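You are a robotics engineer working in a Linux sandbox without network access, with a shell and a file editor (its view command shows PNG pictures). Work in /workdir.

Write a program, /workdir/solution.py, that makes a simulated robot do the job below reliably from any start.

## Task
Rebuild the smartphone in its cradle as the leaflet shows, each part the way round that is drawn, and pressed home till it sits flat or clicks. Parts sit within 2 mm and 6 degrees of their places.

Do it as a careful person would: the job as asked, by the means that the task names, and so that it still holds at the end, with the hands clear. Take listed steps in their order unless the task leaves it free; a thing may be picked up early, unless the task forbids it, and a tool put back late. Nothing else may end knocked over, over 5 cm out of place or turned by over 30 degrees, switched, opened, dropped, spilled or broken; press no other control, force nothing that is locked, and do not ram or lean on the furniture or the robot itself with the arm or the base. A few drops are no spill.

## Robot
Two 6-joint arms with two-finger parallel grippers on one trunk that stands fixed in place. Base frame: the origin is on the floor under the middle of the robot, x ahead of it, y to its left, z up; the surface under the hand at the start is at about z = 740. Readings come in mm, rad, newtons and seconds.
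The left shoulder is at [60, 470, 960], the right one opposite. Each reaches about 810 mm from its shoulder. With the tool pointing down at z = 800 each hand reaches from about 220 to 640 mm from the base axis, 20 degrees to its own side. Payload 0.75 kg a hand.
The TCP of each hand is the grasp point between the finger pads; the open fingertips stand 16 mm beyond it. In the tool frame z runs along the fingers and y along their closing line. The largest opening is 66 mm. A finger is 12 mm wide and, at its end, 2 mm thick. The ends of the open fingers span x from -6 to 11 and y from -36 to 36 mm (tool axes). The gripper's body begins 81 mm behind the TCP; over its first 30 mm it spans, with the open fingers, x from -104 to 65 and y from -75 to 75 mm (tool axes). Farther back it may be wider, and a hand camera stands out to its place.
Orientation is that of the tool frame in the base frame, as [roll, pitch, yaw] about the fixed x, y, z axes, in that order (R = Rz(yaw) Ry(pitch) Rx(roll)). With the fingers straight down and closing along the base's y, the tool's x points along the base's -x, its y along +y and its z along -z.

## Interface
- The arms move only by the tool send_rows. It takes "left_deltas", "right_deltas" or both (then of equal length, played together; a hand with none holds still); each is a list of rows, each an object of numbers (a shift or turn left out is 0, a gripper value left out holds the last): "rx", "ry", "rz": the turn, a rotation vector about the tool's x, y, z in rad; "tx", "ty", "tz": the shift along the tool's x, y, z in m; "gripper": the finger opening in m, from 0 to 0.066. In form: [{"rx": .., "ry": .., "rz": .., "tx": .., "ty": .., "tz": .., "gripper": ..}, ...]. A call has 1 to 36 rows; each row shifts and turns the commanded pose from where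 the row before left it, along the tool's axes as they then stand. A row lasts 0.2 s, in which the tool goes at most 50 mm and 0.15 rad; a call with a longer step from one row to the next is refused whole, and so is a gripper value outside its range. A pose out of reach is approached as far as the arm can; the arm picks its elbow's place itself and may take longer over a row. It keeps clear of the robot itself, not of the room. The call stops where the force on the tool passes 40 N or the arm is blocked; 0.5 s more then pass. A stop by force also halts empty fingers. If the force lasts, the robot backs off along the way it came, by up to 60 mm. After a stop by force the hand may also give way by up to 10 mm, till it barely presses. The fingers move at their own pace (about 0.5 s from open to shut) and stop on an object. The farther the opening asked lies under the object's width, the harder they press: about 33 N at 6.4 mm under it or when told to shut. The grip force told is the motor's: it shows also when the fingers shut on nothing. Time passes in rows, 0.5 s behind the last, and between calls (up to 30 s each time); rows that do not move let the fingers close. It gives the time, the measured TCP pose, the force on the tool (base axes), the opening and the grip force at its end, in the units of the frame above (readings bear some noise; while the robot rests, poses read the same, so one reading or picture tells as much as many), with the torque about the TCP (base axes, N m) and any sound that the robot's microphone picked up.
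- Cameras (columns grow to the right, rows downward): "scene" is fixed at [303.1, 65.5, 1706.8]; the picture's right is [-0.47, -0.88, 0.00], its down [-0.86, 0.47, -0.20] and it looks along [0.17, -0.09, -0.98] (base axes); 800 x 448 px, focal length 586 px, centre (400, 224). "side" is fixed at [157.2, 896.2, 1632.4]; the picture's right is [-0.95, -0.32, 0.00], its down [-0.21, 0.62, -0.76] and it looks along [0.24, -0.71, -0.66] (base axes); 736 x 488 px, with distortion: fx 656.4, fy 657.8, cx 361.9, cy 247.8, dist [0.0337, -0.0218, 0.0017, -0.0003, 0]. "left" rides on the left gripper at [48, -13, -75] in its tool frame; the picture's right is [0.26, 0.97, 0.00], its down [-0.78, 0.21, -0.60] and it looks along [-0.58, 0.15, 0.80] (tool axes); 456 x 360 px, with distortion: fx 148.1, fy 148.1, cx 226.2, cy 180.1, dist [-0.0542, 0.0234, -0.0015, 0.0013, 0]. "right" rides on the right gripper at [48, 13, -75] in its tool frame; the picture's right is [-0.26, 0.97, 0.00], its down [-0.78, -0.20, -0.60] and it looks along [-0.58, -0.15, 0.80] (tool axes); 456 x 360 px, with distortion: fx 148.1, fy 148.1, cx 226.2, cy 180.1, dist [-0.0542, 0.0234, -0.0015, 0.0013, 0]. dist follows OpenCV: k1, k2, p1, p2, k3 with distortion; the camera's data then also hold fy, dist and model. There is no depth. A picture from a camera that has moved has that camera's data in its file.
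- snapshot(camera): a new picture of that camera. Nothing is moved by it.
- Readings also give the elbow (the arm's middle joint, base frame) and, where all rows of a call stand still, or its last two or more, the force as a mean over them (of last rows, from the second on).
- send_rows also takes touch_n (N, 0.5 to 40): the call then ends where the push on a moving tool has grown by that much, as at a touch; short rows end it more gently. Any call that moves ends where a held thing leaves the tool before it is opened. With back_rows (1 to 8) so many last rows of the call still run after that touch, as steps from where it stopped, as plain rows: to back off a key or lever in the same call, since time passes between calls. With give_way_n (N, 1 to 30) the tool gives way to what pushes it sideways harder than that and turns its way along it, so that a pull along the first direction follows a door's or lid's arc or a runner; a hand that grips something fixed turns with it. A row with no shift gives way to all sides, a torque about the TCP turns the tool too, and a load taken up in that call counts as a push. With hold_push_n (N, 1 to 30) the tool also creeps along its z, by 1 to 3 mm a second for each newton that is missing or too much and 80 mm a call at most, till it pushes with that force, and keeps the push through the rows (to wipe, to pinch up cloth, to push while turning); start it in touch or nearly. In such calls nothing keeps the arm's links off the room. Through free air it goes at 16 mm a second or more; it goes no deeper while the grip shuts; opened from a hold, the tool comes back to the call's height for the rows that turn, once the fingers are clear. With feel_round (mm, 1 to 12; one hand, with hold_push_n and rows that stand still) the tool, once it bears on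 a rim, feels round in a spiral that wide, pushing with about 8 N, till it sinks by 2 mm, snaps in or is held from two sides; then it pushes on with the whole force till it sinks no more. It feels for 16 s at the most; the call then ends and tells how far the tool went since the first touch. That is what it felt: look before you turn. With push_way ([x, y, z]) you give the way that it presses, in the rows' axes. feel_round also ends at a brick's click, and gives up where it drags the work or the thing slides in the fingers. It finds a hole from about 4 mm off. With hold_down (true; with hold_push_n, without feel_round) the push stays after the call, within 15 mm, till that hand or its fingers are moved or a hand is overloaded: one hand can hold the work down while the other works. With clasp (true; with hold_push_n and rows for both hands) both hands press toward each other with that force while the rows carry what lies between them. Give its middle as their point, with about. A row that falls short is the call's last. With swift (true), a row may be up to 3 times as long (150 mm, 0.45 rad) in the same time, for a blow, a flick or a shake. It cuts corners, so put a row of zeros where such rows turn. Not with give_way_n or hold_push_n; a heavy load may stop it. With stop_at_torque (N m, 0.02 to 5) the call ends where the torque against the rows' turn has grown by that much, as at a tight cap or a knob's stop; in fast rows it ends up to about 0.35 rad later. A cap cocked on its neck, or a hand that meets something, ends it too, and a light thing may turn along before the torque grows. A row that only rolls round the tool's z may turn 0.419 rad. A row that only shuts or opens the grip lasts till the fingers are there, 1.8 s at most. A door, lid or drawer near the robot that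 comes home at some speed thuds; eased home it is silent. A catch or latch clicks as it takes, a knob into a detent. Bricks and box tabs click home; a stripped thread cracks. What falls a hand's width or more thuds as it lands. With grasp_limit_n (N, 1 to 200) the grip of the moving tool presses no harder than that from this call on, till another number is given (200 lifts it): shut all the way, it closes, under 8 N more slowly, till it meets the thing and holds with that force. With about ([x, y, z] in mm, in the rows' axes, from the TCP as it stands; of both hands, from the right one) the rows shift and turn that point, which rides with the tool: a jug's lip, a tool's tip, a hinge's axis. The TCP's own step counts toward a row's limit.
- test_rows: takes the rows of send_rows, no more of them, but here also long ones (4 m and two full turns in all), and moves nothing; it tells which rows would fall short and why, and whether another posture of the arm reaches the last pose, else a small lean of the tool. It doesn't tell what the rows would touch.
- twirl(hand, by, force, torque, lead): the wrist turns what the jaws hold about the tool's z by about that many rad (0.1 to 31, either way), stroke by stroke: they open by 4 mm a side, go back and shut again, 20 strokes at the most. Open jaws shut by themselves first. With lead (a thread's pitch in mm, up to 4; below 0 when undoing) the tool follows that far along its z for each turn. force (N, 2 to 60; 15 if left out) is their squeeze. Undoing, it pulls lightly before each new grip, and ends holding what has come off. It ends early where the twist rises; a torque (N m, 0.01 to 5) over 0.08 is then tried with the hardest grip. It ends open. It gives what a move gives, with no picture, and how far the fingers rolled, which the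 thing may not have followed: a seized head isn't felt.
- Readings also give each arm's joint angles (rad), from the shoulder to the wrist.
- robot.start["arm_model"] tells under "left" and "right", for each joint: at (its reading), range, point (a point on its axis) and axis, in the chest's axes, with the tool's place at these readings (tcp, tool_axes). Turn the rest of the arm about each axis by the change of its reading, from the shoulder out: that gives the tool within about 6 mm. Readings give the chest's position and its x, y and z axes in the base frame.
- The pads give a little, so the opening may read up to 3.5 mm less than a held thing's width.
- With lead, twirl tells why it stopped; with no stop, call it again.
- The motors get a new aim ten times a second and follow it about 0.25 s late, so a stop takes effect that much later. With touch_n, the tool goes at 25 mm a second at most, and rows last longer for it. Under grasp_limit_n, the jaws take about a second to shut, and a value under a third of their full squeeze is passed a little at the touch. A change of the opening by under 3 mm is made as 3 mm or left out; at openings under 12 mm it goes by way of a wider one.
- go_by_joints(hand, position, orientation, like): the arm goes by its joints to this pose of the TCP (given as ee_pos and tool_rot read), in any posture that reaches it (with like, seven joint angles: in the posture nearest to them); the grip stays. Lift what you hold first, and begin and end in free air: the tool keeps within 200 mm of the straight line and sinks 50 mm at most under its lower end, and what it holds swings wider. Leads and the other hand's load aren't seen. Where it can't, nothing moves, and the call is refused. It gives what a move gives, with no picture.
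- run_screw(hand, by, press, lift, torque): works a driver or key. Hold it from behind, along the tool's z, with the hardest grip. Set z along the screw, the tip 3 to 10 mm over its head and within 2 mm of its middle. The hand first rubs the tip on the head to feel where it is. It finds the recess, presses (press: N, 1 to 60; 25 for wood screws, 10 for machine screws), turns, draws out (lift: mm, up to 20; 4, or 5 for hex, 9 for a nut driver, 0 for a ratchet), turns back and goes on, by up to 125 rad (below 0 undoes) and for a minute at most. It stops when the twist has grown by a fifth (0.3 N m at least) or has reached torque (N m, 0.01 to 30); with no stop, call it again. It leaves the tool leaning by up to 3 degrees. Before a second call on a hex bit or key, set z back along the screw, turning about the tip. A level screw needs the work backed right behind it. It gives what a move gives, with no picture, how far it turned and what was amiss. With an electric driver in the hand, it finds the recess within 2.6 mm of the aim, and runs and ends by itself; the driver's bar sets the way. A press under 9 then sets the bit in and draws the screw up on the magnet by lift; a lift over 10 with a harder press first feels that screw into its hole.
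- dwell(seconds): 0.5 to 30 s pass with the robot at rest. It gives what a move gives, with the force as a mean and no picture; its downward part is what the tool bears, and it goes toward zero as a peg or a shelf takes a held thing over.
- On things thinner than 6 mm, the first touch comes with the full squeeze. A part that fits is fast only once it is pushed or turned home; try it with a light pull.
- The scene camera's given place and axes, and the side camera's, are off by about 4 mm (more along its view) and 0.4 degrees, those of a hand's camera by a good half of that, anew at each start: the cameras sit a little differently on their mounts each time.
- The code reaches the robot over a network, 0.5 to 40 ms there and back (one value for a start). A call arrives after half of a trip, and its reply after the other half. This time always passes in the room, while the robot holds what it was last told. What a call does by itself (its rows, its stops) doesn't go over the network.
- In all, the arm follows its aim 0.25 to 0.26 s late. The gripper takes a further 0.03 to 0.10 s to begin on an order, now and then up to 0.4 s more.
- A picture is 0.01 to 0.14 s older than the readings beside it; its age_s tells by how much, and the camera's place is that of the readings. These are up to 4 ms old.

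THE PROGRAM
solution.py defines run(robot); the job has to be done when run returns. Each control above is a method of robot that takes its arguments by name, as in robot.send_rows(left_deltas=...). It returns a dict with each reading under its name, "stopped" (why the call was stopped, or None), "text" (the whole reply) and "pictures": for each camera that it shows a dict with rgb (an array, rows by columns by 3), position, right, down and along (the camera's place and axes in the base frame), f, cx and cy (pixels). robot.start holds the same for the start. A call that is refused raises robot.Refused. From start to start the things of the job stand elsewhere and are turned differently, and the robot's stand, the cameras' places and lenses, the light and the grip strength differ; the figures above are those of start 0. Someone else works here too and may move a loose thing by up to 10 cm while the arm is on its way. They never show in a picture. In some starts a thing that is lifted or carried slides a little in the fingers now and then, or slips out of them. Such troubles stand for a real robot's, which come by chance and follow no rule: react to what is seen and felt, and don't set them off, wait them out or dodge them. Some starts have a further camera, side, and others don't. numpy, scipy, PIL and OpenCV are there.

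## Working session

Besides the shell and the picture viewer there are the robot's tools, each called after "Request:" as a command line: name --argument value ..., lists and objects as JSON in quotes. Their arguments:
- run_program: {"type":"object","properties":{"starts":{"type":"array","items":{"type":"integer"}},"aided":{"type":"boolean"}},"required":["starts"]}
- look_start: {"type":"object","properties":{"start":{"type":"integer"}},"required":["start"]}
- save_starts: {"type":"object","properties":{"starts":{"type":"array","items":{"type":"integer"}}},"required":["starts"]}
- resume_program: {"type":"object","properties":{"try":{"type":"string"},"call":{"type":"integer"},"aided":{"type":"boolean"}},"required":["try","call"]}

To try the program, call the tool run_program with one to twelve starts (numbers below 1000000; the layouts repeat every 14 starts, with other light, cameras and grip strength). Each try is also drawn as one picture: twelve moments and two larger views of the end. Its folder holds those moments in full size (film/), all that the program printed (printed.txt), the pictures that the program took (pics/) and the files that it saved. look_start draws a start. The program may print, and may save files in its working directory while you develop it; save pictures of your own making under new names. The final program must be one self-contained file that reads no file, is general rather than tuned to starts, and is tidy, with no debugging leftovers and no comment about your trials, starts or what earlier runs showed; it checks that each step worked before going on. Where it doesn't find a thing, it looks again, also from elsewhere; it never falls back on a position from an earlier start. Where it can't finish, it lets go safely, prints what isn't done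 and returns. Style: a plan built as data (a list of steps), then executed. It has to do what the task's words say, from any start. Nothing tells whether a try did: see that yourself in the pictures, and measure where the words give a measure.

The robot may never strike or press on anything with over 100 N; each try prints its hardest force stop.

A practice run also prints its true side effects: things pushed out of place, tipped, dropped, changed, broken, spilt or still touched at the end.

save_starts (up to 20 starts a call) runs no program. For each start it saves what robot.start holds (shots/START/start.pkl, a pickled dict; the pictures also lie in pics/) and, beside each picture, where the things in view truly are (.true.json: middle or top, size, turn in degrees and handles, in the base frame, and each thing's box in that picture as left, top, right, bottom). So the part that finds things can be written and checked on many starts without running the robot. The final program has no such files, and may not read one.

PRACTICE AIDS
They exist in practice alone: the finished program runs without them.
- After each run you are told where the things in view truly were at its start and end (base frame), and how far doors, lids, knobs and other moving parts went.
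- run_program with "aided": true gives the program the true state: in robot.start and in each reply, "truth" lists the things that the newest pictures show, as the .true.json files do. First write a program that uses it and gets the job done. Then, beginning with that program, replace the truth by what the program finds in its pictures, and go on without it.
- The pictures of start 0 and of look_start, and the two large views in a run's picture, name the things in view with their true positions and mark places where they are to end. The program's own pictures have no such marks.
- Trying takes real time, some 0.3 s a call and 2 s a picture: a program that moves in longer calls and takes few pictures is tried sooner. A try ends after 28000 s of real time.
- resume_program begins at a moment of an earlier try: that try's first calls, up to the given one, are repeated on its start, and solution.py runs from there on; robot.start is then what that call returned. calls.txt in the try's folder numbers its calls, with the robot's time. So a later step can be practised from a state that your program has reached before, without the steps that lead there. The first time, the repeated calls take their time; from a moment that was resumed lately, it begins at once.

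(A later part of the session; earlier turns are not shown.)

```bash
cd /workdir && cat src/f_job.py
```

```text
# ------------------------------------------------------------------------------------------------ the job

LEANS = {44: 5, 36: .5, 28: 0, 20: 1, 10: 4}
CEILING, THIN, RELAY_COST, SWING = 785., 2.5, 6., 109.
INSET, RISE, DOWN = 1.5, (2., 1.6), np.array([0, 0, -1.])
PARKING = {hand: flat(370, 340 * side, 900) @ leaning(0, .35) for hand, side in SIDE.items()}
FINGER_POINTS = np.array([(x + k * grown_x, y + k * grown_y, 16.6 - k * 31.6)
                          for k in (0, .05, .1, .16, .23, .3, .4, .6, 1)
                          for x, grown_x in ((-2.5, -7), (3.5, 0), (9.5, 6.3)) for y, grown_y in ((0, 2.8), (2, 11))])

# pose: the tool in the part's axes.  across: how wide the part is between the fingers.  kind: heading and lean.
# last_lean: to which the hand swings if the part has to be righted.
Grip = namedtuple('Grip', 'pose across kind cost last_lean', defaults=[None])
# spot: where the part is set down on the way, or None if it goes to its seat.
Leg = namedtuple('Leg', 'cost arm grip spot')


class Unfinished(Exception):
    pass


TROUBLES = Unfinished, Dropped, np.linalg.LinAlgError


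def seat_of(name):
    return flat(*PARTS[name].seat)


def outline_of(name):
    return at_height(rect(*PARTS[name].size[:2]), 0)


def grips_for(name, lowest_bite):
    (length, width, height), bite = PARTS[name].size, max(PARTS[name].bite, lowest_bite)
    for quarter, (lean, cost) in product(range(4), LEANS.items()):
        across = length if quarter % 2 else width
        if across <= 60:
            pose = leaning(quarter * np.pi / 2, np.radians(lean), bite)
            yield Grip(pose, across, (quarter, lean), cost + 8 * (height < THIN and across < width))


def canted(grips, height):
    """These grips with the hand swung sideways about its fingertips, to reach farther, as far as a part of this height allows."""
    for grip, angle in product(grips, np.radians((-24, -16, -8, 8, 16, 24))):
        pose = grip.pose @ pose_of(None, TIP) @ pose_of(turn([angle, 0, 0])) @ pose_of(None, -TIP)
        step = grip.across * abs(pose[2, 1])
        if step < height - 1:
            yield grip._replace(pose=raised(pose, step / 4), cost=grip.cost + 6 + 2 * step)


def righting_grips(name, pose):
    """Grips for a part that lies face down or stands on an edge."""
    if pose[2, 2] < -.5 or not edges_of(name):
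        for grip in grips_for(name, .1):
            lean = grip.kind[1]
            if lean > 30:
                yield grip._replace(pose=faces_of(name)[1] @ grip.pose, cost=grip.cost - lean,
                                    last_lean=(max(LEANS) if PARTS[name].size[2] < THIN else lean) - SWING)
    else:
        stance = max(edges_of(name), key=lambda stance: (pose @ inv(stance))[2, 2])
        across, _, tall = size_of(name, stance)
        for way, lean in product((1, -1), LEANS):
            if lean - 45 * way < 70:
                pose = inv(stance) @ leaning(way * np.pi / 2, np.radians(lean), tall - 5)
                yield Grip(pose, across, (way, lean), lean / 4, lean - 45 * way)


def leading_corner(name, side):
    return np.array([-1, side, 0]) * PARTS[name].size / 2


def entering(name, side, tilt):
    """The part's pose from its seat as it enters, with the corner toward the arm lowest."""
    part, corner = PARTS[name], leading_corner(name, side)
    if part.hover is None:
        shift, (pitch, roll) = -INSET * np.sign(corner), np.maximum(tilt, np.divide(RISE, part.size[:2]))
    else:
        shift, (pitch, roll) = (0, 0, part.hover), tilt
    R = turn([-side * roll, -pitch, 0])
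    return pose_of(R, corner - R @ corner + shift)


def intrusion(T, opening, height_under):
    """How deep the fingers or the hand would reach into things at this pose."""
    fingers = apply(T, np.vstack([(FINGER_POINTS + (0, opening / 2, 0)) * (1, side, 1) for side in (-1, 1)]))
    hand = apply(T, HAND_OUTLINE[:-2])
    return max((height_under(fingers) - fingers[:, 2]).max(), (np.maximum(height_under(hand), TABLE_Z + 20) + 6 - hand[:, 2]).max(), 0)


def room_for(T, across, height_under, gaps):
    """The widest of these gaps by which the fingers can stand open around a part without meeting its neighbours."""
    least = intrusion(T, across, height_under)
    return next((gap for gap in gaps if intrusion(T, across + gap + 1.5, height_under) < least + .5), gaps[-1])


class Job:
    def __init__(self, robot):
        self.robot, self.belief = robot, Belief()
        self.arms = [Arm(robot, self.belief, hand) for hand in SIDE]
        self.sight = Sight(robot, self.belief)
        self.home, self.out, self.handlings = set(), set(SIDE), 0
        self.setbacks, self.misses, self.tries = Counter(), Counter(), Counter()

    # ---------------------------------------------------------------- getting about

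    def held_by(self, arm):
        return [name for name in PARTS if self.belief.parent.get(name) == arm.tool]

    def park(self, arm):
        if arm.hand in self.out:
            arm.send(arm.through(arm.way_to(PARKING[arm.hand], CEILING + 25)))
            self.out.remove(arm.hand)

    def go(self, arm, T, **options):
        """Brings a hand over the work to a pose, once the other one is out of the way."""
        self.park(self.arms[arm is self.arms[0]])
        self.out.add(arm.hand)
        load = [apply(self.belief.local[name], outline_of(name)) for name in self.held_by(arm)]
        far = np.hypot(*(apply(T, TIP) - arm.tip())[:2]) > 25 or np.abs(arm.angles_for(T) - arm.angles).max() > .3
        arm.run_in(T, way=arm.way_to(raised(T, 8), CEILING, load) if far else [], **options)

    def look_from(self, arm, x, y, z):
        views = [flat(x, y, z) @ leaning(heading * SIDE[arm.hand], lean) for lean in (.6, .4) for heading in (0, -.3, -.6, -1.2, .5)]
        self.go(arm, next((T for T in views if arm.reaches(T)), views[2]), opening=66)
        return self.sight.picture(arm)

    def nearer_arm(self, y):
        """The arm for work at this y; near the middle, the one that is out already."""
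        return max(self.arms, key=lambda arm: y * SIDE[arm.hand] + 50 * (arm.hand in self.out))

    # ---------------------------------------------------------------- finding things

    def survey(self):
        """Measures the fingers in the hand cameras, and finds the cradle, the mats and the back cover."""
        left, right = self.arms
        for arm in self.arms:
            picture = Picture(self.robot.start['pictures'][arm.hand])
            picture.image[..., 1:] = 0
            self.belief.learn(*self.sight.match(arm, picture, arm.tool)[1])
        self.find_fixture(left, 'cradle', 540, 20)
        self.find_fixture(left, 'wide mat', 500, 220)
        self.belief.put(BACK, None, flat(500, 230, TABLE_Z), spread(50, 5, .1, 1))
        self.find(BACK)
        self.find_fixture(right, 'module mat', 500, -180)

    def find_fixture(self, arm, name, x, y):
        sigma, level = spread(10, .2, .001, .1), TABLE_Z + MAT_HEIGHT
        self.belief.put(name, None, flat(x, y, level), sigma)
        for part in PARTS:
            if PARTS[part].mat == name:
                self.belief.put(part, name, flat(*PARTS[part].stand, STAND_HEIGHT), spread(.5, .15, .004, .01))
        for dx, dy in ((-25, 0), (-60, 50), (-60, -50), (-100, 0)):
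            picture = self.look_from(arm, x + dx, y + dy + 40 * SIDE[arm.hand] * (name == 'cradle'), 870)
            if self.sight.search(arm, picture, name, (x, y, level), 140, np.radians(np.arange(-32, 33, 4)), sigma):
                self.sight.see(arm, picture, 'cradle')
                self.sight.see(arm, picture, arm.tool)
                return
        raise Unfinished(f'the {name} was not found')

    def find(self, name):
        """Looks for a part around where it was last believed to be: for a sure match nearby, for any, and for it on edge."""
        large = name in LARGE
        (x, y), z, step = self.belief.pose(name)[:2, 3], *((870, 130) if large else (805, 80))
        places = {(np.clip(x + i * step, 400, 560), np.clip(y + j * step, -380, 420)) for i, j in product(range(-1, 2), range(-2, 3))}
        places = sorted(places, key=lambda place: np.hypot((4 if large else 1) * (place[0] - x), place[1] - y))
        rounds = [([] if large else places[:5], dict(least_rating=1.8)), (places, {}),
                  (places if edges_of(name) else [], dict(on_edge=True, radius=75))]
        for (px, py), options in ((place, options) for some, options in rounds for place in some):
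            arm = self.nearer_arm(py)
            picture = self.look_from(arm, px - 15, py, z)
            self.take_bearings(arm, picture, [name])
            if self.search(arm, picture, name, px, py, **options):
                note('FOUND', name, untwist(self.belief.pose(name)) * (1, 1, 1, 57.3, 57.3, 57.3), options, level=0)  #D
                return
        raise Unfinished(f'the {name} was not found')

    def search(self, arm, picture, name, x, y, radius=120, least_rating=0., on_edge=False):
        part, large = PARTS[name], name in LARGE
        half = 90 if on_edge else part.period / 2
        yaws = yaw_of(self.belief.pose(name)) + np.radians(np.arange(-half, half, 7.5 if max(part.size) > 50 else 15))
        centre = x, y, TABLE_Z + (4 if large else 12)
        return self.sight.search(arm, picture, name, centre, radius + 75 * large, yaws, spread(4, 2.5, .05, .15), least_rating, on_edge)

    def take_bearings(self, arm, picture, doubtful):
        """Measures the nearest fixture in view, and the phone if it is near, which tells where the camera is."""
        def distance(name):
            return np.linalg.norm(self.belief.pose(name)[:3, 3] - arm.tip())

        for fixture in sorted((name for name in ('cradle', *MATS) if name in self.belief.local), key=distance)[:2]:
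            if self.sight.see(arm, picture, fixture, doubtful):
                break
        for host in (FRAME, BOARD):
            if host in self.home and host not in doubtful and distance(host) < 130:
                if host == FRAME or any(PARTS[name].host == host for name in doubtful):
                    self.measure(arm, picture, host, doubtful)

    def measure(self, arm, picture, name, without=()):
        """Tells whether a part shows at or near the pose at which it is believed to be."""
        if self.sight.see(arm, picture, name, without):
            return True
        cov = self.belief.cov.copy()
        self.belief.loosen(name, spread(3, 1.5, .1, .15))
        if self.sight.see(arm, picture, name, without):
            return True
        self.belief.cov = cov
        return False

    def check(self, arm, name, either_way=False):
        picture = self.sight.picture(arm)
        self.take_bearings(arm, picture, [name])
        if either_way:
            self.sight.tell_way_round(arm, picture, name)
        seen = self.measure(arm, picture, name)
        note('   OFFSET', name, self.offset(name) * (1, 1, 1, 1e3, 1e3, 1e3), level=1 if np.abs(self.offset(name)).max() < 10 else 3)  #D
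        return seen

    def back_cover_moved(self, arm, name):
        """Tells whether the back cover, lying near where a hand works on another part, is found in a new place."""
        x, y, _ = before = self.belief.pose(BACK)[:3, 3]
        if name == BACK or self.belief.parent[BACK] is not None or np.linalg.norm(before - arm.tip()) > 200:
            return False
        picture = self.sight.picture(arm)
        self.take_bearings(arm, picture, [name])
        if not self.measure(arm, picture, BACK):
            self.search(arm, picture, BACK, x, y)
        note('BACKMOVED', before, self.belief.pose(BACK)[:3, 3], level=1) if np.linalg.norm(self.belief.pose(BACK)[:3, 3] - before) > 10 else 0  #D
        return np.linalg.norm(self.belief.pose(BACK)[:3, 3] - before) > 10

    def inspect(self, *names):
        """Measures parts in the phone from above and from two sides, and looks for those that aren't there."""
        x, y, _ = np.mean([self.place_of(name)[:3, 3] for name in names], 0)
        arm, sightings, yaws = self.nearer_arm(y), Counter(), Counter()
        for name in names:
            self.belief.put(name, PARTS[name].host, seat_of(name), spread(1.5, 1, .06, .02 if name in LARGE else .06))
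        for dx, dy in ((-8, 0), (-75, -10), (-45, 70)):
            picture = self.look_from(arm, x + dx, y + dy * SIDE[arm.hand], 795)
            self.take_bearings(arm, picture, names)
            seen = [name for name in names if self.measure(arm, picture, name)]
            sightings.update(seen)
            yaws.update({name: self.sight.square_yaw(arm, picture, name) for name in seen if PARTS[name].period == 90})
        for name, fourfold in yaws.items():
            note('  SQUARE', name, '%.2f %.1f' % (abs(fourfold), np.degrees(np.angle(fourfold) / 4)), level=0)  #D
            if abs(np.angle(fourfold)) > .45:
                self.belief.local[name] = self.belief.local[name] @ flat(yaw=np.angle(fourfold) / 4 - yaw_of(self.belief.local[name]))
        for name in names:
            note('  INSPECT', name, sightings[name], self.offset(name) * (1, 1, 1, 1e3, 1e3, 1e3), 'misfit', np.array(self.misfit(name)), level=0)  #D
            if sightings[name] < 2:
                self.find(name)

    def place_of(self, name):
        return self.belief.pose(PARTS[name].host) @ seat_of(name)

    def offset(self, name):
        return untwist(inv(self.place_of(name)) @ self.belief.pose(name))

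    def corner_offsets(self, name, pose=np.eye(4)):
        """How far the part's corners are from where they would be at this pose from its seat."""
        return apply(twist(self.offset(name)), outline_of(name)) - apply(pose, outline_of(name))

    def misfit(self, name):
        """How far the part's corners are aside of their places, and above them, at the most."""
        offsets = self.corner_offsets(name)
        return np.abs(offsets[:, :2]).max(), offsets[:, 2].max()

    def hides_parts(self, name):
        """Tells whether this is a cover lying on the phone; if it has to come off, the parts under it need a new look."""
        return name in LOOSE_UNDER and self.offset(name)[2] > -6

    # ---------------------------------------------------------------- choosing how to carry

    def surroundings(self, name, pose):
        return self.sight.relief(*pose[:2, 3], 180, .6, self.belief.family(name))

    def overhangs(self, name):
        """Tells whether the fingertips can reach below a part's underside."""
        return self.belief.parent[name] in (PARTS[name].mat or FRAME, FRAME)

    def tilt_for(self, arm, name, grip_pose):
        """The least pitch or roll at which an arm with this grip can bring the part to its seat, or None."""
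        way = np.array([1, 0] if abs(grip_pose[0, 1]) > .7 else [0, 1])
        tilts = (way * tilt for tilt in np.radians(np.arange(0, 27, 2)))
        return next((tilt for tilt in tilts if arm.works_at(self.place_of(name) @ entering(name, SIDE[arm.hand], tilt) @ grip_pose)), None)

    def setback(self, arm, grip):
< truncated lines 285-422 >
... @ inv(self.belief.local[name])
            return raised(T, max(TABLE_Z - apply(T, FINGER_POINTS)[:, 2].min(), 0))

        if spot is None:
            spots = (spot for _, spot in self.free_spots(name) if arm.works_at(spot @ inv(self.belief.local[name])))
            spot = next(spots, self.belief.pose(name))
        self.go(arm, raised(goal(), 16))
        if self.back_cover_moved(arm, name):
            return self.set_down(arm, name)
        self.check_hold(arm, name)
        arm.run_in(raised(goal(), 4), learn=.7)
        arm.run_in(raised(goal(), -1), learn=0)
        self.let_go(arm, name, None)
        x, y, _ = self.belief.local[name][:3, 3]
        self.belief.put(name, None, flat(x, y, TABLE_Z, yaw_of(self.belief.local[name])), spread(2, .3, .003, .06))

    def draw_in(self, arm, name, tilt):
        """Sets a part's lowest corner down inside its brackets and draws it up against them, first across, then along.

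        Tells whether the picture shows it between them."""
        side, place = SIDE[arm.hand], self.place_of(name)
        corner, pose = leading_corner(name, side), entering(name, side, tilt)
        along, across = np.sign(corner[:2, None]) * place[:3, :2].T

        def stray():
            return apply(self.belief.pose(name), corner) - apply(place, corner)

        def push(way, force):
            arm.lead(pose_of(None, way * (max(-way @ stray(), 0) + .5)) @ arm.pose(), force)
            note('   push', stray() * (1, -side, 1), (self.offset(name)[3:] * 1e3).round(), level=2)  #D

        def straighten(force):
            roll, _, yaw = self.offset(name)[3:]
            R = place[:3, :3] @ turn([side * np.clip(-side * roll - max(tilt[1], .008), 0, .03), 0, -yaw]) @ place[:3, :3].T
            pivot = apply(self.belief.pose(name), corner)
            arm.lead(pose_of(R, pivot - R @ pivot) @ arm.pose(), force)

        def between_brackets():
            self.jolted(FRAME)
            self.belief.loosen(name, spread(.8, .4, .015, .007))
            seen = self.check(arm, name)
            short = -np.sign(corner[:2]) * self.corner_offsets(name, pose @ flat(*INSET * np.sign(corner[:2])))[:, :2]
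            note('  DRAWN', name, seen, 'corner', (apply(twist(self.offset(name)), corner) - corner) * (1, -side, 1), (self.offset(name)[3:] * 1e3).round(), 'worst', np.array([short.min(), short.max()]), level=0)  #D
            return seen and short.min() > -.95 and short.max() < 1.15

        T = place @ pose @ inv(self.belief.local[name])
        arm.settle(raised(T, 5), 1., 1.5, tries=3)
        arm.settle(raised(T, .3), .9, 1.2, tries=8)
        push(DOWN, 4.5 * DOWN)
        push(across, 4.5 * DOWN + 1.5 * across)
        straighten(4.5 * DOWN + .7 * across)
        push(along, 4.5 * DOWN + .5 * across + (2.5 if PARTS[name].size[1] > 50 and tilt[1] < .02 else 1.5) * along)
        arm.lead(arm.pose(), 2 * DOWN)
        if between_brackets():
            return True
        if np.abs(stray()[:2]).max() > .8:
            return False
        straighten(2 * DOWN)
        return between_brackets()

    def hover_over(self, arm, name, tilt):
        """Holds a part just over its seat, high enough for the fingertips to keep clear of its neighbours.

        Once the back cover's rim is down around the parts it stays there, since it would jolt them on its way out."""
        pose = entering(name, SIDE[arm.hand], tilt)
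        T = self.place_of(name) @ pose @ inv(self.belief.local[name])
        height_under = self.surroundings(name, T)
        lift = max(intrusion(raised(T, -2.7), arm.opening + gap, height_under) for gap in (4, 8, 13)) * (name != FRAME)
        arm.settle(raised(T, lift + 5), *((.6, 1.5, 8, 8) if name == BACK else (1., 1.5, 8, 3)))
        short = 0
        for i in range(16):
            miss = arm.run_in(raised(T, lift), learn=.4)
            short = short + 1 if miss[2] < -1 else 0
            if short > 2:
                lift, short = lift - miss[2], 0
            offsets = self.corner_offsets(name, raised(pose, lift))
            entered = name == BACK and offsets[:, 2].mean() + lift < 1.8 and np.abs(offsets[:, 0]).max() < 1.3
            note('     hover', i, 'lift %.1f' % lift, 'x', offsets[:, 0].mean().round(2), 'y', offsets[:, 1].mean().round(2), 'z', offsets[:, 2], entered, level=2)  #D
            if entered or np.all(np.abs(offsets) < (1 + .06 * i) * np.array([.6, .6, .9])):
                break
        note('  HOVER', name, i, 'lift %.1f' % lift, self.offset(name)[:3], (self.offset(name)[3:] * 1e3).round(), level=0)  #D
        return True

    def insert(self, arm, name):
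        """Puts the part in the hand into its place, or lays it on the table if it is held too badly for that."""
        part = PARTS[name]
        for above in (18, 8, 8, 8):
            tilt = self.tilt_for(arm, name, inv(self.belief.local[name]))
            if tilt is None:
                break
            self.go(arm, raised(self.place_of(name) @ entering(name, SIDE[arm.hand], tilt) @ inv(self.belief.local[name]), above))
            if not self.check_hold(arm, name):
                break
            if above < 10 and arm.reaches(self.place_of(name) @ entering(name, SIDE[arm.hand], tilt) @ inv(self.belief.local[name]), -.02):
                if (self.draw_in if part.hover is None else self.hover_over)(arm, name, tilt):
                    self.let_go(arm, name, part.host)
                    self.jolted(part.host)
                    return True
                arm.rise(8, pace=.5)
        note('SHIFTED', name, level=0)  #D
        self.set_down(arm, name)
        return False

    def jolted(self, name):
        """Allows for the play that a part and those under it have in their places."""
        while name in PARTS:
            self.belief.loosen(name, spread(.2, 0, 0, .002) if name == FRAME else spread(.6, .3, .01, .015))
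            name = PARTS[name].host

    def carry(self, name, leg):
        """Takes a part one leg further; tells whether it has been put into the phone."""
        note('LEG', name, leg.arm.hand, 'cost %.1f' % leg.cost, 'heading %.0f' % np.degrees(yaw_of(leg.grip.pose)), 'lean %.0f' % np.degrees(np.arcsin(leg.grip.pose[2, 0])), *(('tilt', np.degrees(self.tilt_for(leg.arm, name, leg.grip.pose))) if leg.spot is None else ('to', untwist(leg.spot)[[0, 1, 5]])), level=1)  #D
        try:
            if not self.pick(leg.arm, name, leg.grip):
                return False
            checkpoint(self, 'held ' + name)  #D
            if leg.spot is not None:
                self.set_down(leg.arm, name, leg.spot)
                return False
            self.tries[name, leg.arm.hand, leg.grip.across] += 1
            return self.insert(leg.arm, name)
        except Dropped:
            checkpoint(self, 'dropped ' + name)  #D
            self.belief.hand_over(name, None, spread(20, 20, .3, .5))
            leg.arm.rise(20)
            self.find(name)
            return False

    # ---------------------------------------------------------------- pressing

    def pointing(self, spot):
        """The arm that gets to a spot best, and its pose with the fingertips on it."""
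        def touch(arm, lean):
            away = spot - SHOULDER[arm.hand]
            return flat(*spot, np.arctan2(away[1], away[0]) + .35 * SIDE[arm.hand]) @ flat(x=1) @ leaning(0, lean)

        arm, lean = min(product(self.arms, np.radians([30, 36, 42])),
                        key=lambda c: max(c[0].angles_for(touch(*c))[1], 1.02) + .1 * c[1] - .03 * (c[0].hand in self.out))
        return arm, touch(arm, lean)

    def nudge(self, name):
        """Pushes a part that lies a little off toward its place, from the side on which it stands out the most.

        Tells whether there was room for the fingers there."""
        outline, here = outline_of(name), self.belief.pose(name)
        proud = (self.corner_offsets(name) * np.sign(outline))[:, :2]
        corner, axis = np.unravel_index(proud.argmax(), proud.shape)
        weights = (outline[:, axis] == outline[corner, axis]) * np.maximum(proud[:, axis], 0) ** 2
        handle = weights @ (outline - 4 * np.sign(outline) * (np.arange(3) != axis)) / weights.sum()
        outward = np.r_[here[:2, axis], 0] * np.sign(outline[corner, axis])
        arm, T = self.pointing(apply(here, handle + (0, 0, min(PARTS[name].size[2] / 2, 2))))
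        height_under = self.sight.relief(*here[:2, 3], 180, .5, ())
        free = [back for back in np.arange(0, 9, .5)
                if max(intrusion(flat(*(back + more) * outward) @ T, 0, height_under) for more in (0, 1, 2)) < .4]
        if not free:
            return False
        clear = free[0]
        start = flat(*(clear + 2) * outward) @ T
        self.go(arm, raised(start, 16), opening=0)
        arm.settle(raised(start, 8), 1., 1.5, tries=4)
        arm.settle(start, 1., .6, rise=8, tries=8)
        note('  NUDGE', name, arm.hand, 'handle', handle[:2], 'out', outward, 'clear', clear, 'proud %.1f' % proud.max(), 'at', arm.tip() - apply(start, TIP), level=0)  #D
        arm.lead(flat(*(clear - proud.max() - .7) * outward) @ T, np.zeros(3))
        note('     went', arm.tip() - apply(start, TIP), level=0)  #D
        arm.rise(16, pace=.5)
        self.jolted(PARTS[name].host)
        return True

    def press(self, name, hardest):
        """Presses a part with the fingertips, spread if it is a wide one, harder and harder till it clicks."""
        part, clicks = PARTS[name], self.clicks()
        arm, T = self.pointing(apply(self.belief.pose(name), (0, 0, part.size[2])))
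        self.go(arm, raised(T, 10), opening=.4 * part.size[1] * (part.size[1] > 50))
        arm.run_in(raised(T, 3), rise=6, learn=.7)
        arm.settle(raised(T, .8), .9, 1., rise=6, tries=8)
        touching, down = arm.aim, arm.bracing(.8 * DOWN + .23 * T[:3, 2])
        for force in range(7, hardest + 1, 5):
            ran = arm.send([touching + force * down], rest=2)
            note(f'   push {force}', apply(T, TIP) - arm.tip(), 'F', arm.force, 'aim1 %.3f' % arm.aim[1], self.clicks() > clicks)  #D
            if self.clicks() > clicks or not ran or np.hypot(*(apply(T, TIP) - arm.tip())[:2]) > min(part.size[:2]) / 4 + .08 * force:
                break
        if ran:
            arm.send([touching], rest=0)
        arm.rise(16, pace=.5)
        note('  PRESSED', name, force, self.clicks() > clicks, level=0)  #D
        self.jolted(part.host)

    # ---------------------------------------------------------------- steps

    def clicks(self):
        """How many parts have been heard to click home, less those heard to pop out again."""
        return sum(arm.heard['snap'] + arm.heard['click'] - arm.heard['pop'] for arm in self.arms)

    def in_doubt(self, name):
        """A part that has clicked home stays there, unless one has been heard to pop out for good."""
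        return not PARTS[name].clicks or self.clicks() < sum(PARTS[other].clicks for other in self.home)

    def fit(self, name):
        """Carries, nudges and presses a part till it has clicked, or till the pictures show it lying flat in its place."""
        part, clicks, presses, nudges = PARTS[name], self.clicks(), 0, 0
        for _ in range(24):
            (aside, above), (x, y, *_, yaw) = self.misfit(name), self.offset(name)
            above -= {FRAME: .6, 'battery': .5}.get(name, 0)
            down = above < 1 and aside < 1.9 - 1.6 * max(above - .5, 0)
            if (self.clicks() > clicks and np.hypot(x, y) < 4 or down and presses > 2) if part.clicks else down:
                seated = seat_of(name) @ flat(*np.clip((x, y), -PLAY, PLAY), 0, yaw)
                self.belief.put(name, part.host, seated, spread(.15, .1, .002, .2 / max(part.size)))
                self.home.add(name)
                checkpoint(self, 'done ' + name)  #D
                return
            if aside < (2.2 if part.clicks else .8) and above < 4 and abs(yaw) < .07 and presses < (3 if part.clicks else 1):
                self.press(name, 7 if not part.clicks else 32 if 'cover' in name else 17 + 5 * (presses > 1))
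                presses += 1
            else:
                leg, hid_parts = self.next_leg(name), self.hides_parts(name)
                self.handlings += 1
                if above < 4 and aside < (8 if leg is None else 3.2 * (nudges < 2 and not part.clicks)) and self.nudge(name):
                    nudges += 1
                elif leg is None:
                    break
                elif self.carry(name, leg):
                    presses = nudges = 0
                else:
                    if (hid_parts or leg.spot is None) and not self.hides_parts(name):
                        for other in LOOSE_UNDER.get(name, ()):
                            self.confirm(other)
                    if self.misfit(name)[0] > 3:
                        continue
            self.inspect(name)
            checkpoint(self, 'placed ' + name)  #D
        self.home.discard(name)
        raise Unfinished(f'the {name} could not be fitted')

    def confirm(self, *names):
        """Makes sure that parts have stayed in their places, and does so again once one of them has been put back."""
        for _ in range(5):
            doubtful, handlings = list(filter(self.in_doubt, names)), self.handlings
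            if doubtful:
                self.inspect(*doubtful)
            for name in filter(self.in_doubt, doubtful):
                self.fit(name)
            if self.handlings == handlings:
                return
        raise Unfinished(f'the {" and the ".join(names)} would not stay in place')

    def withdraw(self):
        """Puts down what a hand still holds, and takes both hands away."""
        for arm in self.arms:
            for name in self.held_by(arm):
                with suppress(*TROUBLES):
                    self.set_down(arm, name)
                arm.open(arm.opening + 10)
            self.park(arm)


PLAN = [
    (Job.survey,),
    (Job.fit, FRAME),
    (Job.fit, 'earpiece'),
    (Job.fit, 'wide camera'),
    (Job.fit, 'main camera'),
    (Job.confirm, 'earpiece'),
    (Job.fit, 'vibration unit'),
    (Job.fit, 'loudspeaker'),
    (Job.fit, 'charging socket'),
    (Job.confirm, 'vibration unit', 'loudspeaker'),
    (Job.fit, BOARD),
    (Job.fit, 'card reader'),
    (Job.confirm, BOARD),
    (Job.fit, 'chip shield'),
    (Job.confirm, BOARD),
    (Job.fit, 'battery'),
    (Job.confirm, 'vibration unit', 'loudspeaker', 'charging socket'),
    (Job.fit, 'speaker cover'),
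    (Job.confirm, BOARD, 'card reader', 'chip shield'),
    (Job.fit, 'board cover'),
    (Job.confirm, 'battery', 'speaker cover'),
    (Job.confirm, 'earpiece', 'wide camera', 'main camera'),
    (Job.fit, BACK),
]


def run(robot):
    job = Job(robot)
    try:
        for action, *names in PLAN:
            action(job, *names)
    except (*TROUBLES, robot.Refused) as trouble:
        print(f'Stopped: {trouble}. Not fitted:', ', '.join(name for name in PARTS if name not in job.home))
    job.withdraw()
```

```bash
cd /workdir && cat runs/103_start155/calls.txt | tr '\n' ';' | cut -c1-4000; echo; ls runs/103_start155/pics | grep png | tr '\n' ' '; cat tmp/raw.py
```

```text
1 6.9 s send_rows;2 14.5 s send_rows;3 14.5 s snapshot;4 18.7 s send_rows;5 18.8 s snapshot;6 23.0 s send_rows;7 23.1 s snapshot;8 28.1 s send_rows;9 31.3 s send_rows;10 31.3 s snapshot;11 37.1 s send_rows;12 40.3 s send_rows;13 40.3 s snapshot;14 41.0 s snapshot;15 43.9 s send_rows;16 43.9 s snapshot;17 45.6 s send_rows;18 47.4 s send_rows;19 49.1 s send_rows;20 50.9 s send_rows;21 52.6 s send_rows;22 54.3 s send_rows;23 56.1 s send_rows;24 57.8 s send_rows;25 59.6 s send_rows;26 60.9 s send_rows;27 63.6 s send_rows;28 63.7 s snapshot;29 66.0 s send_rows;30 66.0 s snapshot;31 68.2 s send_rows;32 70.0 s send_rows;33 71.7 s send_rows;34 73.3 s send_rows;35 74.7 s send_rows;36 76.4 s send_rows;37 76.4 s snapshot;38 79.2 s send_rows;39 79.3 s snapshot;40 81.9 s send_rows;41 82.0 s snapshot;42 85.3 s send_rows;43 88.8 s send_rows;44 88.9 s snapshot;45 91.3 s send_rows;46 93.1 s send_rows;47 93.1 s snapshot;48 95.1 s send_rows;49 96.9 s send_rows;50 98.6 s send_rows;51 101.3 s send_rows;52 102.6 s send_rows;53 106.4 s send_rows;54 106.4 s snapshot;55 108.5 s send_rows;56 110.2 s send_rows;57 112.0 s send_rows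;58 113.3 s send_rows;59 117.2 s send_rows;60 121.4 s send_rows;61 121.4 s snapshot;62 123.5 s send_rows;63 125.2 s send_rows;64 125.3 s snapshot;65 126.7 s send_rows;66 128.4 s send_rows;67 130.1 s send_rows;68 131.9 s send_rows;69 133.6 s send_rows;70 136.4 s send_rows;71 137.7 s send_rows;72 140.9 s send_rows;73 140.9 s snapshot;74 143.1 s send_rows;75 143.2 s snapshot;76 145.4 s send_rows;77 147.2 s send_rows;78 148.9 s send_rows;79 150.5 s send_rows;80 152.0 s send_rows;81 153.6 s send_rows;82 155.1 s send_rows;83 156.7 s send_rows;84 156.7 s snapshot;85 158.6 s send_rows;86 159.9 s send_rows;87 162.3 s send_rows;88 162.3 s snapshot;89 166.4 s send_rows;90 166.4 s snapshot;91 171.7 s send_rows;92 175.7 s send_rows;93 175.7 s snapshot;94 180.2 s send_rows;95 183.8 s send_rows;96 183.8 s snapshot;97 187.9 s send_rows;98 187.9 s snapshot;99 192.4 s send_rows;100 192.4 s snapshot;101 196.5 s send_rows;102 196.5 s snapshot;103 201.5 s send_rows;104 205.5 s send_rows;105 205.5 s snapshot;106 209.9 s send_rows;107 213.4 s send_rows;108 213.4 s snapshot;109 217.4 s send_rows;110 217.5 s snapshot;111 221.7 s send_rows;112 225.3 s send_rows;113 225.3 s snapshot;114 229.5 s send_rows;115 232.6 s send_rows;116 232.7 s snapshot;117 236.8 s send_rows;118 240.3 s send_rows;119 240.4 s snapshot;120 244.4 s send_rows;121 247.6 s send_rows;122 247.6 s snapshot;123 251.4 s send_rows;124 254.8 s send_rows;125 254.8 s snapshot;126 259.2 s send_rows;127 263.6 s send_rows;128 263.6 s snapshot;129 269.4 s send_rows;

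000_left.png 000_right.png 000_scene.png 000_side.png 005_left.png 007_left.png 010_left.png 014_right.png 018_left.png 019_left.png 022_left.png 037_left.png 040_left.png 048_left.png 051_left.png 053_left.png 057_right.png 061_right.png 070_right.png 079_left.png 083_left.png 094_left.png 096_left.png 107_left.png 112_left.png 114_left.png 118_right.png 122_left.png 124_left.png 126_left.png 129_left.png 132_right.png 136_left.png 138_left.png 142_right.png 145_left.png 149_right.png 152_left.png 156_right.png 159_left.png # raw.py RUN x y z half scale first last [step]: crops of the program's own pictures around a base-frame point
import sys,glob,json,cv2,numpy as np
sys.path.insert(0,'/workdir/dev'); import dbg
run=sys.argv[1]; P=np.array(sys.argv[2:5],float); h=int(sys.argv[5]); k=float(sys.argv[6]); a,b=map(int,sys.argv[7:9]); ims=[]
for f in sorted(glob.glob(f'/workdir/runs/{run}/pics/*_*.json'),key=lambda f:int(f.split('/')[-1].split('_')[0])):
    n,cam=f.split('/')[-1][:-5].split('_')[:2]
    if not a<=int(n)<=b or cam not in('left','right'): continue
    c=json.load(open(f)); p=np.array([c['right'],c['down'],c['along']])@(P-c['position'])
    x,y=p[:2]/p[2]; r2=x*x+y*y; g=1+r2*(c['dist'][0]+r2*c['dist'][1]); u,v=int(x*g*c['f']+c['cx']),int(y*g*c['f']+c['cy'])
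    if not(0<=u<456 and 0<=v<360): continue
    im=cv2.copyMakeBorder(cv2.imread(f[:-4]+'png'),h,h,h,h,cv2.BORDER_CONSTANT)[v:v+2*h,u:u+2*h]
    ims.append(dbg.label(cv2.resize(im,None,fx=k,fy=k,interpolation=cv2.INTER_CUBIC),f"{n} {cam[0]} d{p[2]:.0f}"))
cv2.imwrite('/workdir/tmp/v.png',dbg.sheet(ims[::int(sys.argv[9]) if len(sys.argv)>9 else 1],1300))
```

```bash
cd /workdir && sed -n 283,424p src/f_job.py
```

```text
    def setback(self, arm, grip):
        """A grip costs the more, the more often it or one across the same sides has failed since the last pick."""
        return self.setbacks[arm.hand, grip.across] + self.setbacks[arm.hand, grip.kind]

    def ways_in(self, name, grips):
        """The arms and grips with which a part can be brought to its seat."""
        place, width = self.place_of(name), PARTS[name].size[1]
        height_under = self.surroundings(name, place)
        for arm, grip in product(self.arms, grips):
            tilt = self.tilt_for(arm, name, grip.pose)
            if tilt is not None:
                T = place @ entering(name, SIDE[arm.hand], tilt) @ grip.pose
                squeeze = sum(intrusion(T, grip.across + gap, height_under) for gap in (2, 5))
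                cost = (.4 if name == BACK else .04) * np.degrees(tilt.max()) ** 2 + 3 * (not arm.reaches(T, .06))
                cost += 12 * (grip.across != width > 50) + self.tries[name, arm.hand, grip.across] / 2
                yield Leg(grip.cost + squeeze + cost, arm, grip, None)

    def next_leg(self, name):
        """The best way to take a part to its seat, or else to a free spot from which another grip can take it on."""
        here = self.belief.pose(name)
        height_under = self.surroundings(name, here)

        def pick_cost(arm, grip, caution=2.):
            T = here @ grip.pose
            if not arm.works_at(T, .015):
                return np.inf
            return caution * intrusion(T, min(grip.across + 4, 66), height_under) + self.setback(arm, grip)

        def by_cost(legs):
            return sorted((leg for leg in legs if leg.cost < np.inf), key=lambda leg: leg.cost)

        if here[2, 2] < (.5 if edges_of(name) else 0):
            picks = by_cost(Leg(grip.cost + pick_cost(arm, grip, .25), arm, grip, None)
                            for arm, grip in product(self.arms, righting_grips(name, here)))
            return next((leg for pick in picks for leg in self.swings(name, pick)), None)
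        grips = list(grips_for(name, -np.inf if self.overhangs(name) else .1))
        levelled = inv(here) @ flat(*here[:3, 3], yaw_of(here))
        if levelled[2, 2] < np.cos(.03):
            grips += [grip._replace(pose=levelled @ grip.pose, cost=grip.cost + 1) for grip in grips]
        unseen = 30 * self.hides_parts(name)
        legs = by_cost(leg._replace(cost=leg.cost + pick_cost(leg.arm, leg.grip) + unseen) for leg in self.ways_in(name, grips))
        grips += list(canted(grips, PARTS[name].size[2]))
        picks = by_cost(Leg(grip.cost + pick_cost(arm, grip) + RELAY_COST, arm, grip, None) for arm, grip in product(self.arms, grips))
        onward = by_cost(self.ways_in(name, list(grips_for(name, .1))))
        for awkwardness, spot in self.free_spots(name) if picks and onward else ():
            if legs and legs[0].cost < picks[0].cost + onward[0].cost + awkwardness + .5:
                break
            first, second = (next((leg for leg in options[:12] if leg.arm.works_at(spot @ leg.grip.pose, .08)), None)
                             for options in (picks, onward))
            if first:
                rest = second.cost if second else 50 + 30 * awkwardness
                legs = by_cost(legs + [first._replace(cost=first.cost + awkwardness + rest, spot=spot)])
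        return legs[0] if legs else None

    def swings(self, name, pick):
        """Ways to right a part: swung past its edge and let go over a free spot, it topples onto its underside."""
        T = leaning(np.pi - 1.7 * SIDE[pick.arm.hand], np.radians(pick.grip.last_lean))
        T = raised(T, max(7 - apply(T, HAND_OUTLINE)[:, 2].min(), 1 - apply(T @ inv(pick.grip.pose), outline_of(name))[:, 2].min()))
        height_under = self.sight.relief(430, 0, 280, 2, [name])
        for lift, (_, spot) in product((0, 10), self.free_spots(name)):
            if pick.arm.works_at(spot @ T, .08) and height_under(apply(spot @ T, HAND_BACK)).max() < TABLE_Z + 1 + lift:
                yield pick._replace(spot=raised(spot, lift) @ T @ inv(pick.grip.pose))

    def free_spots(self, name):
        """Poses on the table between the arms with room for the part and the fingers, the least awkward first."""
        length, width, _ = PARTS[name].size
        height_under = self.sight.relief(430, 0, 280, 2, self.belief.family(name))
        grid = np.array([(x, y, 0) for x, y in product(np.linspace(-.5, .5, 31), repeat=2)])
        room = grid * (length + (14 if length > 60 else 36), width + 30, 0)
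        places = product(range(360, 441, 20), range(-160, 161, 20), np.radians(np.arange(-120, 121, 15)))
        for awkwardness, x, y, yaw in sorted((np.hypot(x - 400, y) / 200 + abs(yaw) / 2, x, y, yaw) for x, y, yaw in places):
            if height_under(apply(flat(x, y, 0, yaw), room)).max() < TABLE_Z + 1:
                yield awkwardness, flat(x, y, TABLE_Z, yaw)

    # ---------------------------------------------------------------- carrying

    def pick(self, arm, name, grip):
        """Takes a part; tells whether it is in the hand."""
        belief, height = self.belief, PARTS[name].size[2]
        planned = belief.pose(name)
        height_under, clear = self.surroundings(name, planned), height - min(PARTS[name].bite, 0)
        opening = min(grip.across + room_for(planned @ grip.pose, grip.across, height_under, (18, 12, 8, 6, 4)), 66)
        self.go(arm, raised(planned @ grip.pose, clear + 22), opening=min(grip.across + 30, 66))
        if self.back_cover_moved(arm, name):
            return False
        for above in (clear + 5, None):
            if not self.check(arm, name, either_way=above is not None):
                self.setbacks[arm.hand, grip.across] += 1
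                if name in LARGE or not self.search(arm, self.sight.picture(arm), name, *planned[:2, 3], 20, least_rating=1.8):
                    self.find(name)
                return False
            if np.abs(untwist(inv(planned) @ belief.pose(name)) / (8, 8, 8, .2, .2, .2)).max() > 1:
                return False
            if above:
                arm.settle(raised(belief.pose(name) @ grip.pose, above), 1.5, 1.5, tries=3)
        arm.open(opening, rest=0)
        T = raised(belief.pose(name) @ grip.pose, -.6 * min(self.misses[name, arm.hand], 2))
        arm.settle(raised(T, clear + 3), 1., 1.5, tries=4)
        if arm.settle(T, .9, .5, rise=clear + 3, tries=12):
            note('   at', apply(T, TIP) - arm.tip(), 'opening', opening)  #D
            if height < THIN and not self.overhangs(name):
                arm.lead(raised(arm.pose(), -.5), 1.5 * DOWN)
            arm.open(grip.across - (4.5 if height < 3 else 6), rest=3)
        note('   shut', apply(T, TIP) - arm.tip(), 'width', arm.opening, 'of', grip.across, level=1 if -1.6 < arm.opening - grip.across < .5 else 0)  #D
        if not -2.2 < arm.opening - grip.across < 1:
            self.setbacks[arm.hand, grip.across] += 2.5
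            self.setbacks[arm.hand, grip.kind] += 1.5
            self.misses[name, arm.hand] += arm.opening < grip.across
            arm.open(opening)
            arm.rise(25, pace=.5)
            belief.loosen(name, spread(3, .4, .02, .15))
            return False
        belief.hand_over(name, arm.tool, spread(.7, .4, .01, .005))
        belief.local[name][1, 3] = 0
        self.home.discard(name)
        self.setbacks.clear()
        arm.holding = arm.opening
        arm.rise(25, pace=.5)
        return True

    def let_go(self, arm, name, onto):
        """Opens as far as there is room, and rises clear of the part."""
        self.belief.hand_over(name, onto, spread(.5, .5, .03, .02))
        height_under = self.surroundings(name, self.belief.pose(name))
        room = room_for(raised(arm.pose(), -1.5 if PARTS[name].clicks else .7), arm.opening, height_under, (10, 7, 5, 3.5))
        note('   room', room)  #D
        arm.open(arm.opening + room)
        arm.rise(16, pace=.5)

    def check_hold(self, arm, name):
        """Measures how the part sits between the fingers now; it tips there, the more if it is thin, but hardly turns."""
        closing, tip = np.abs(self.belief.local[name][1, :2]) > .7, .05 if PARTS[name].size[2] < 3 else .018
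        self.belief.loosen(name, np.r_[np.where(closing, .4, .8), .8, np.where(closing, tip, min(tip, 1 / arm.opening)), .006])
        return self.check(arm, name)

    def set_down(self, arm, name, spot=None):
        """Lays a part on the table, at a given spot or else at the first that the hand reaches."""
        def goal():
            T = spot @ inv(self.belief.local[name])
            return raised(T, max(TABLE_Z - apply(T, FINGER_POINTS)[:, 2].min(), 0))
```

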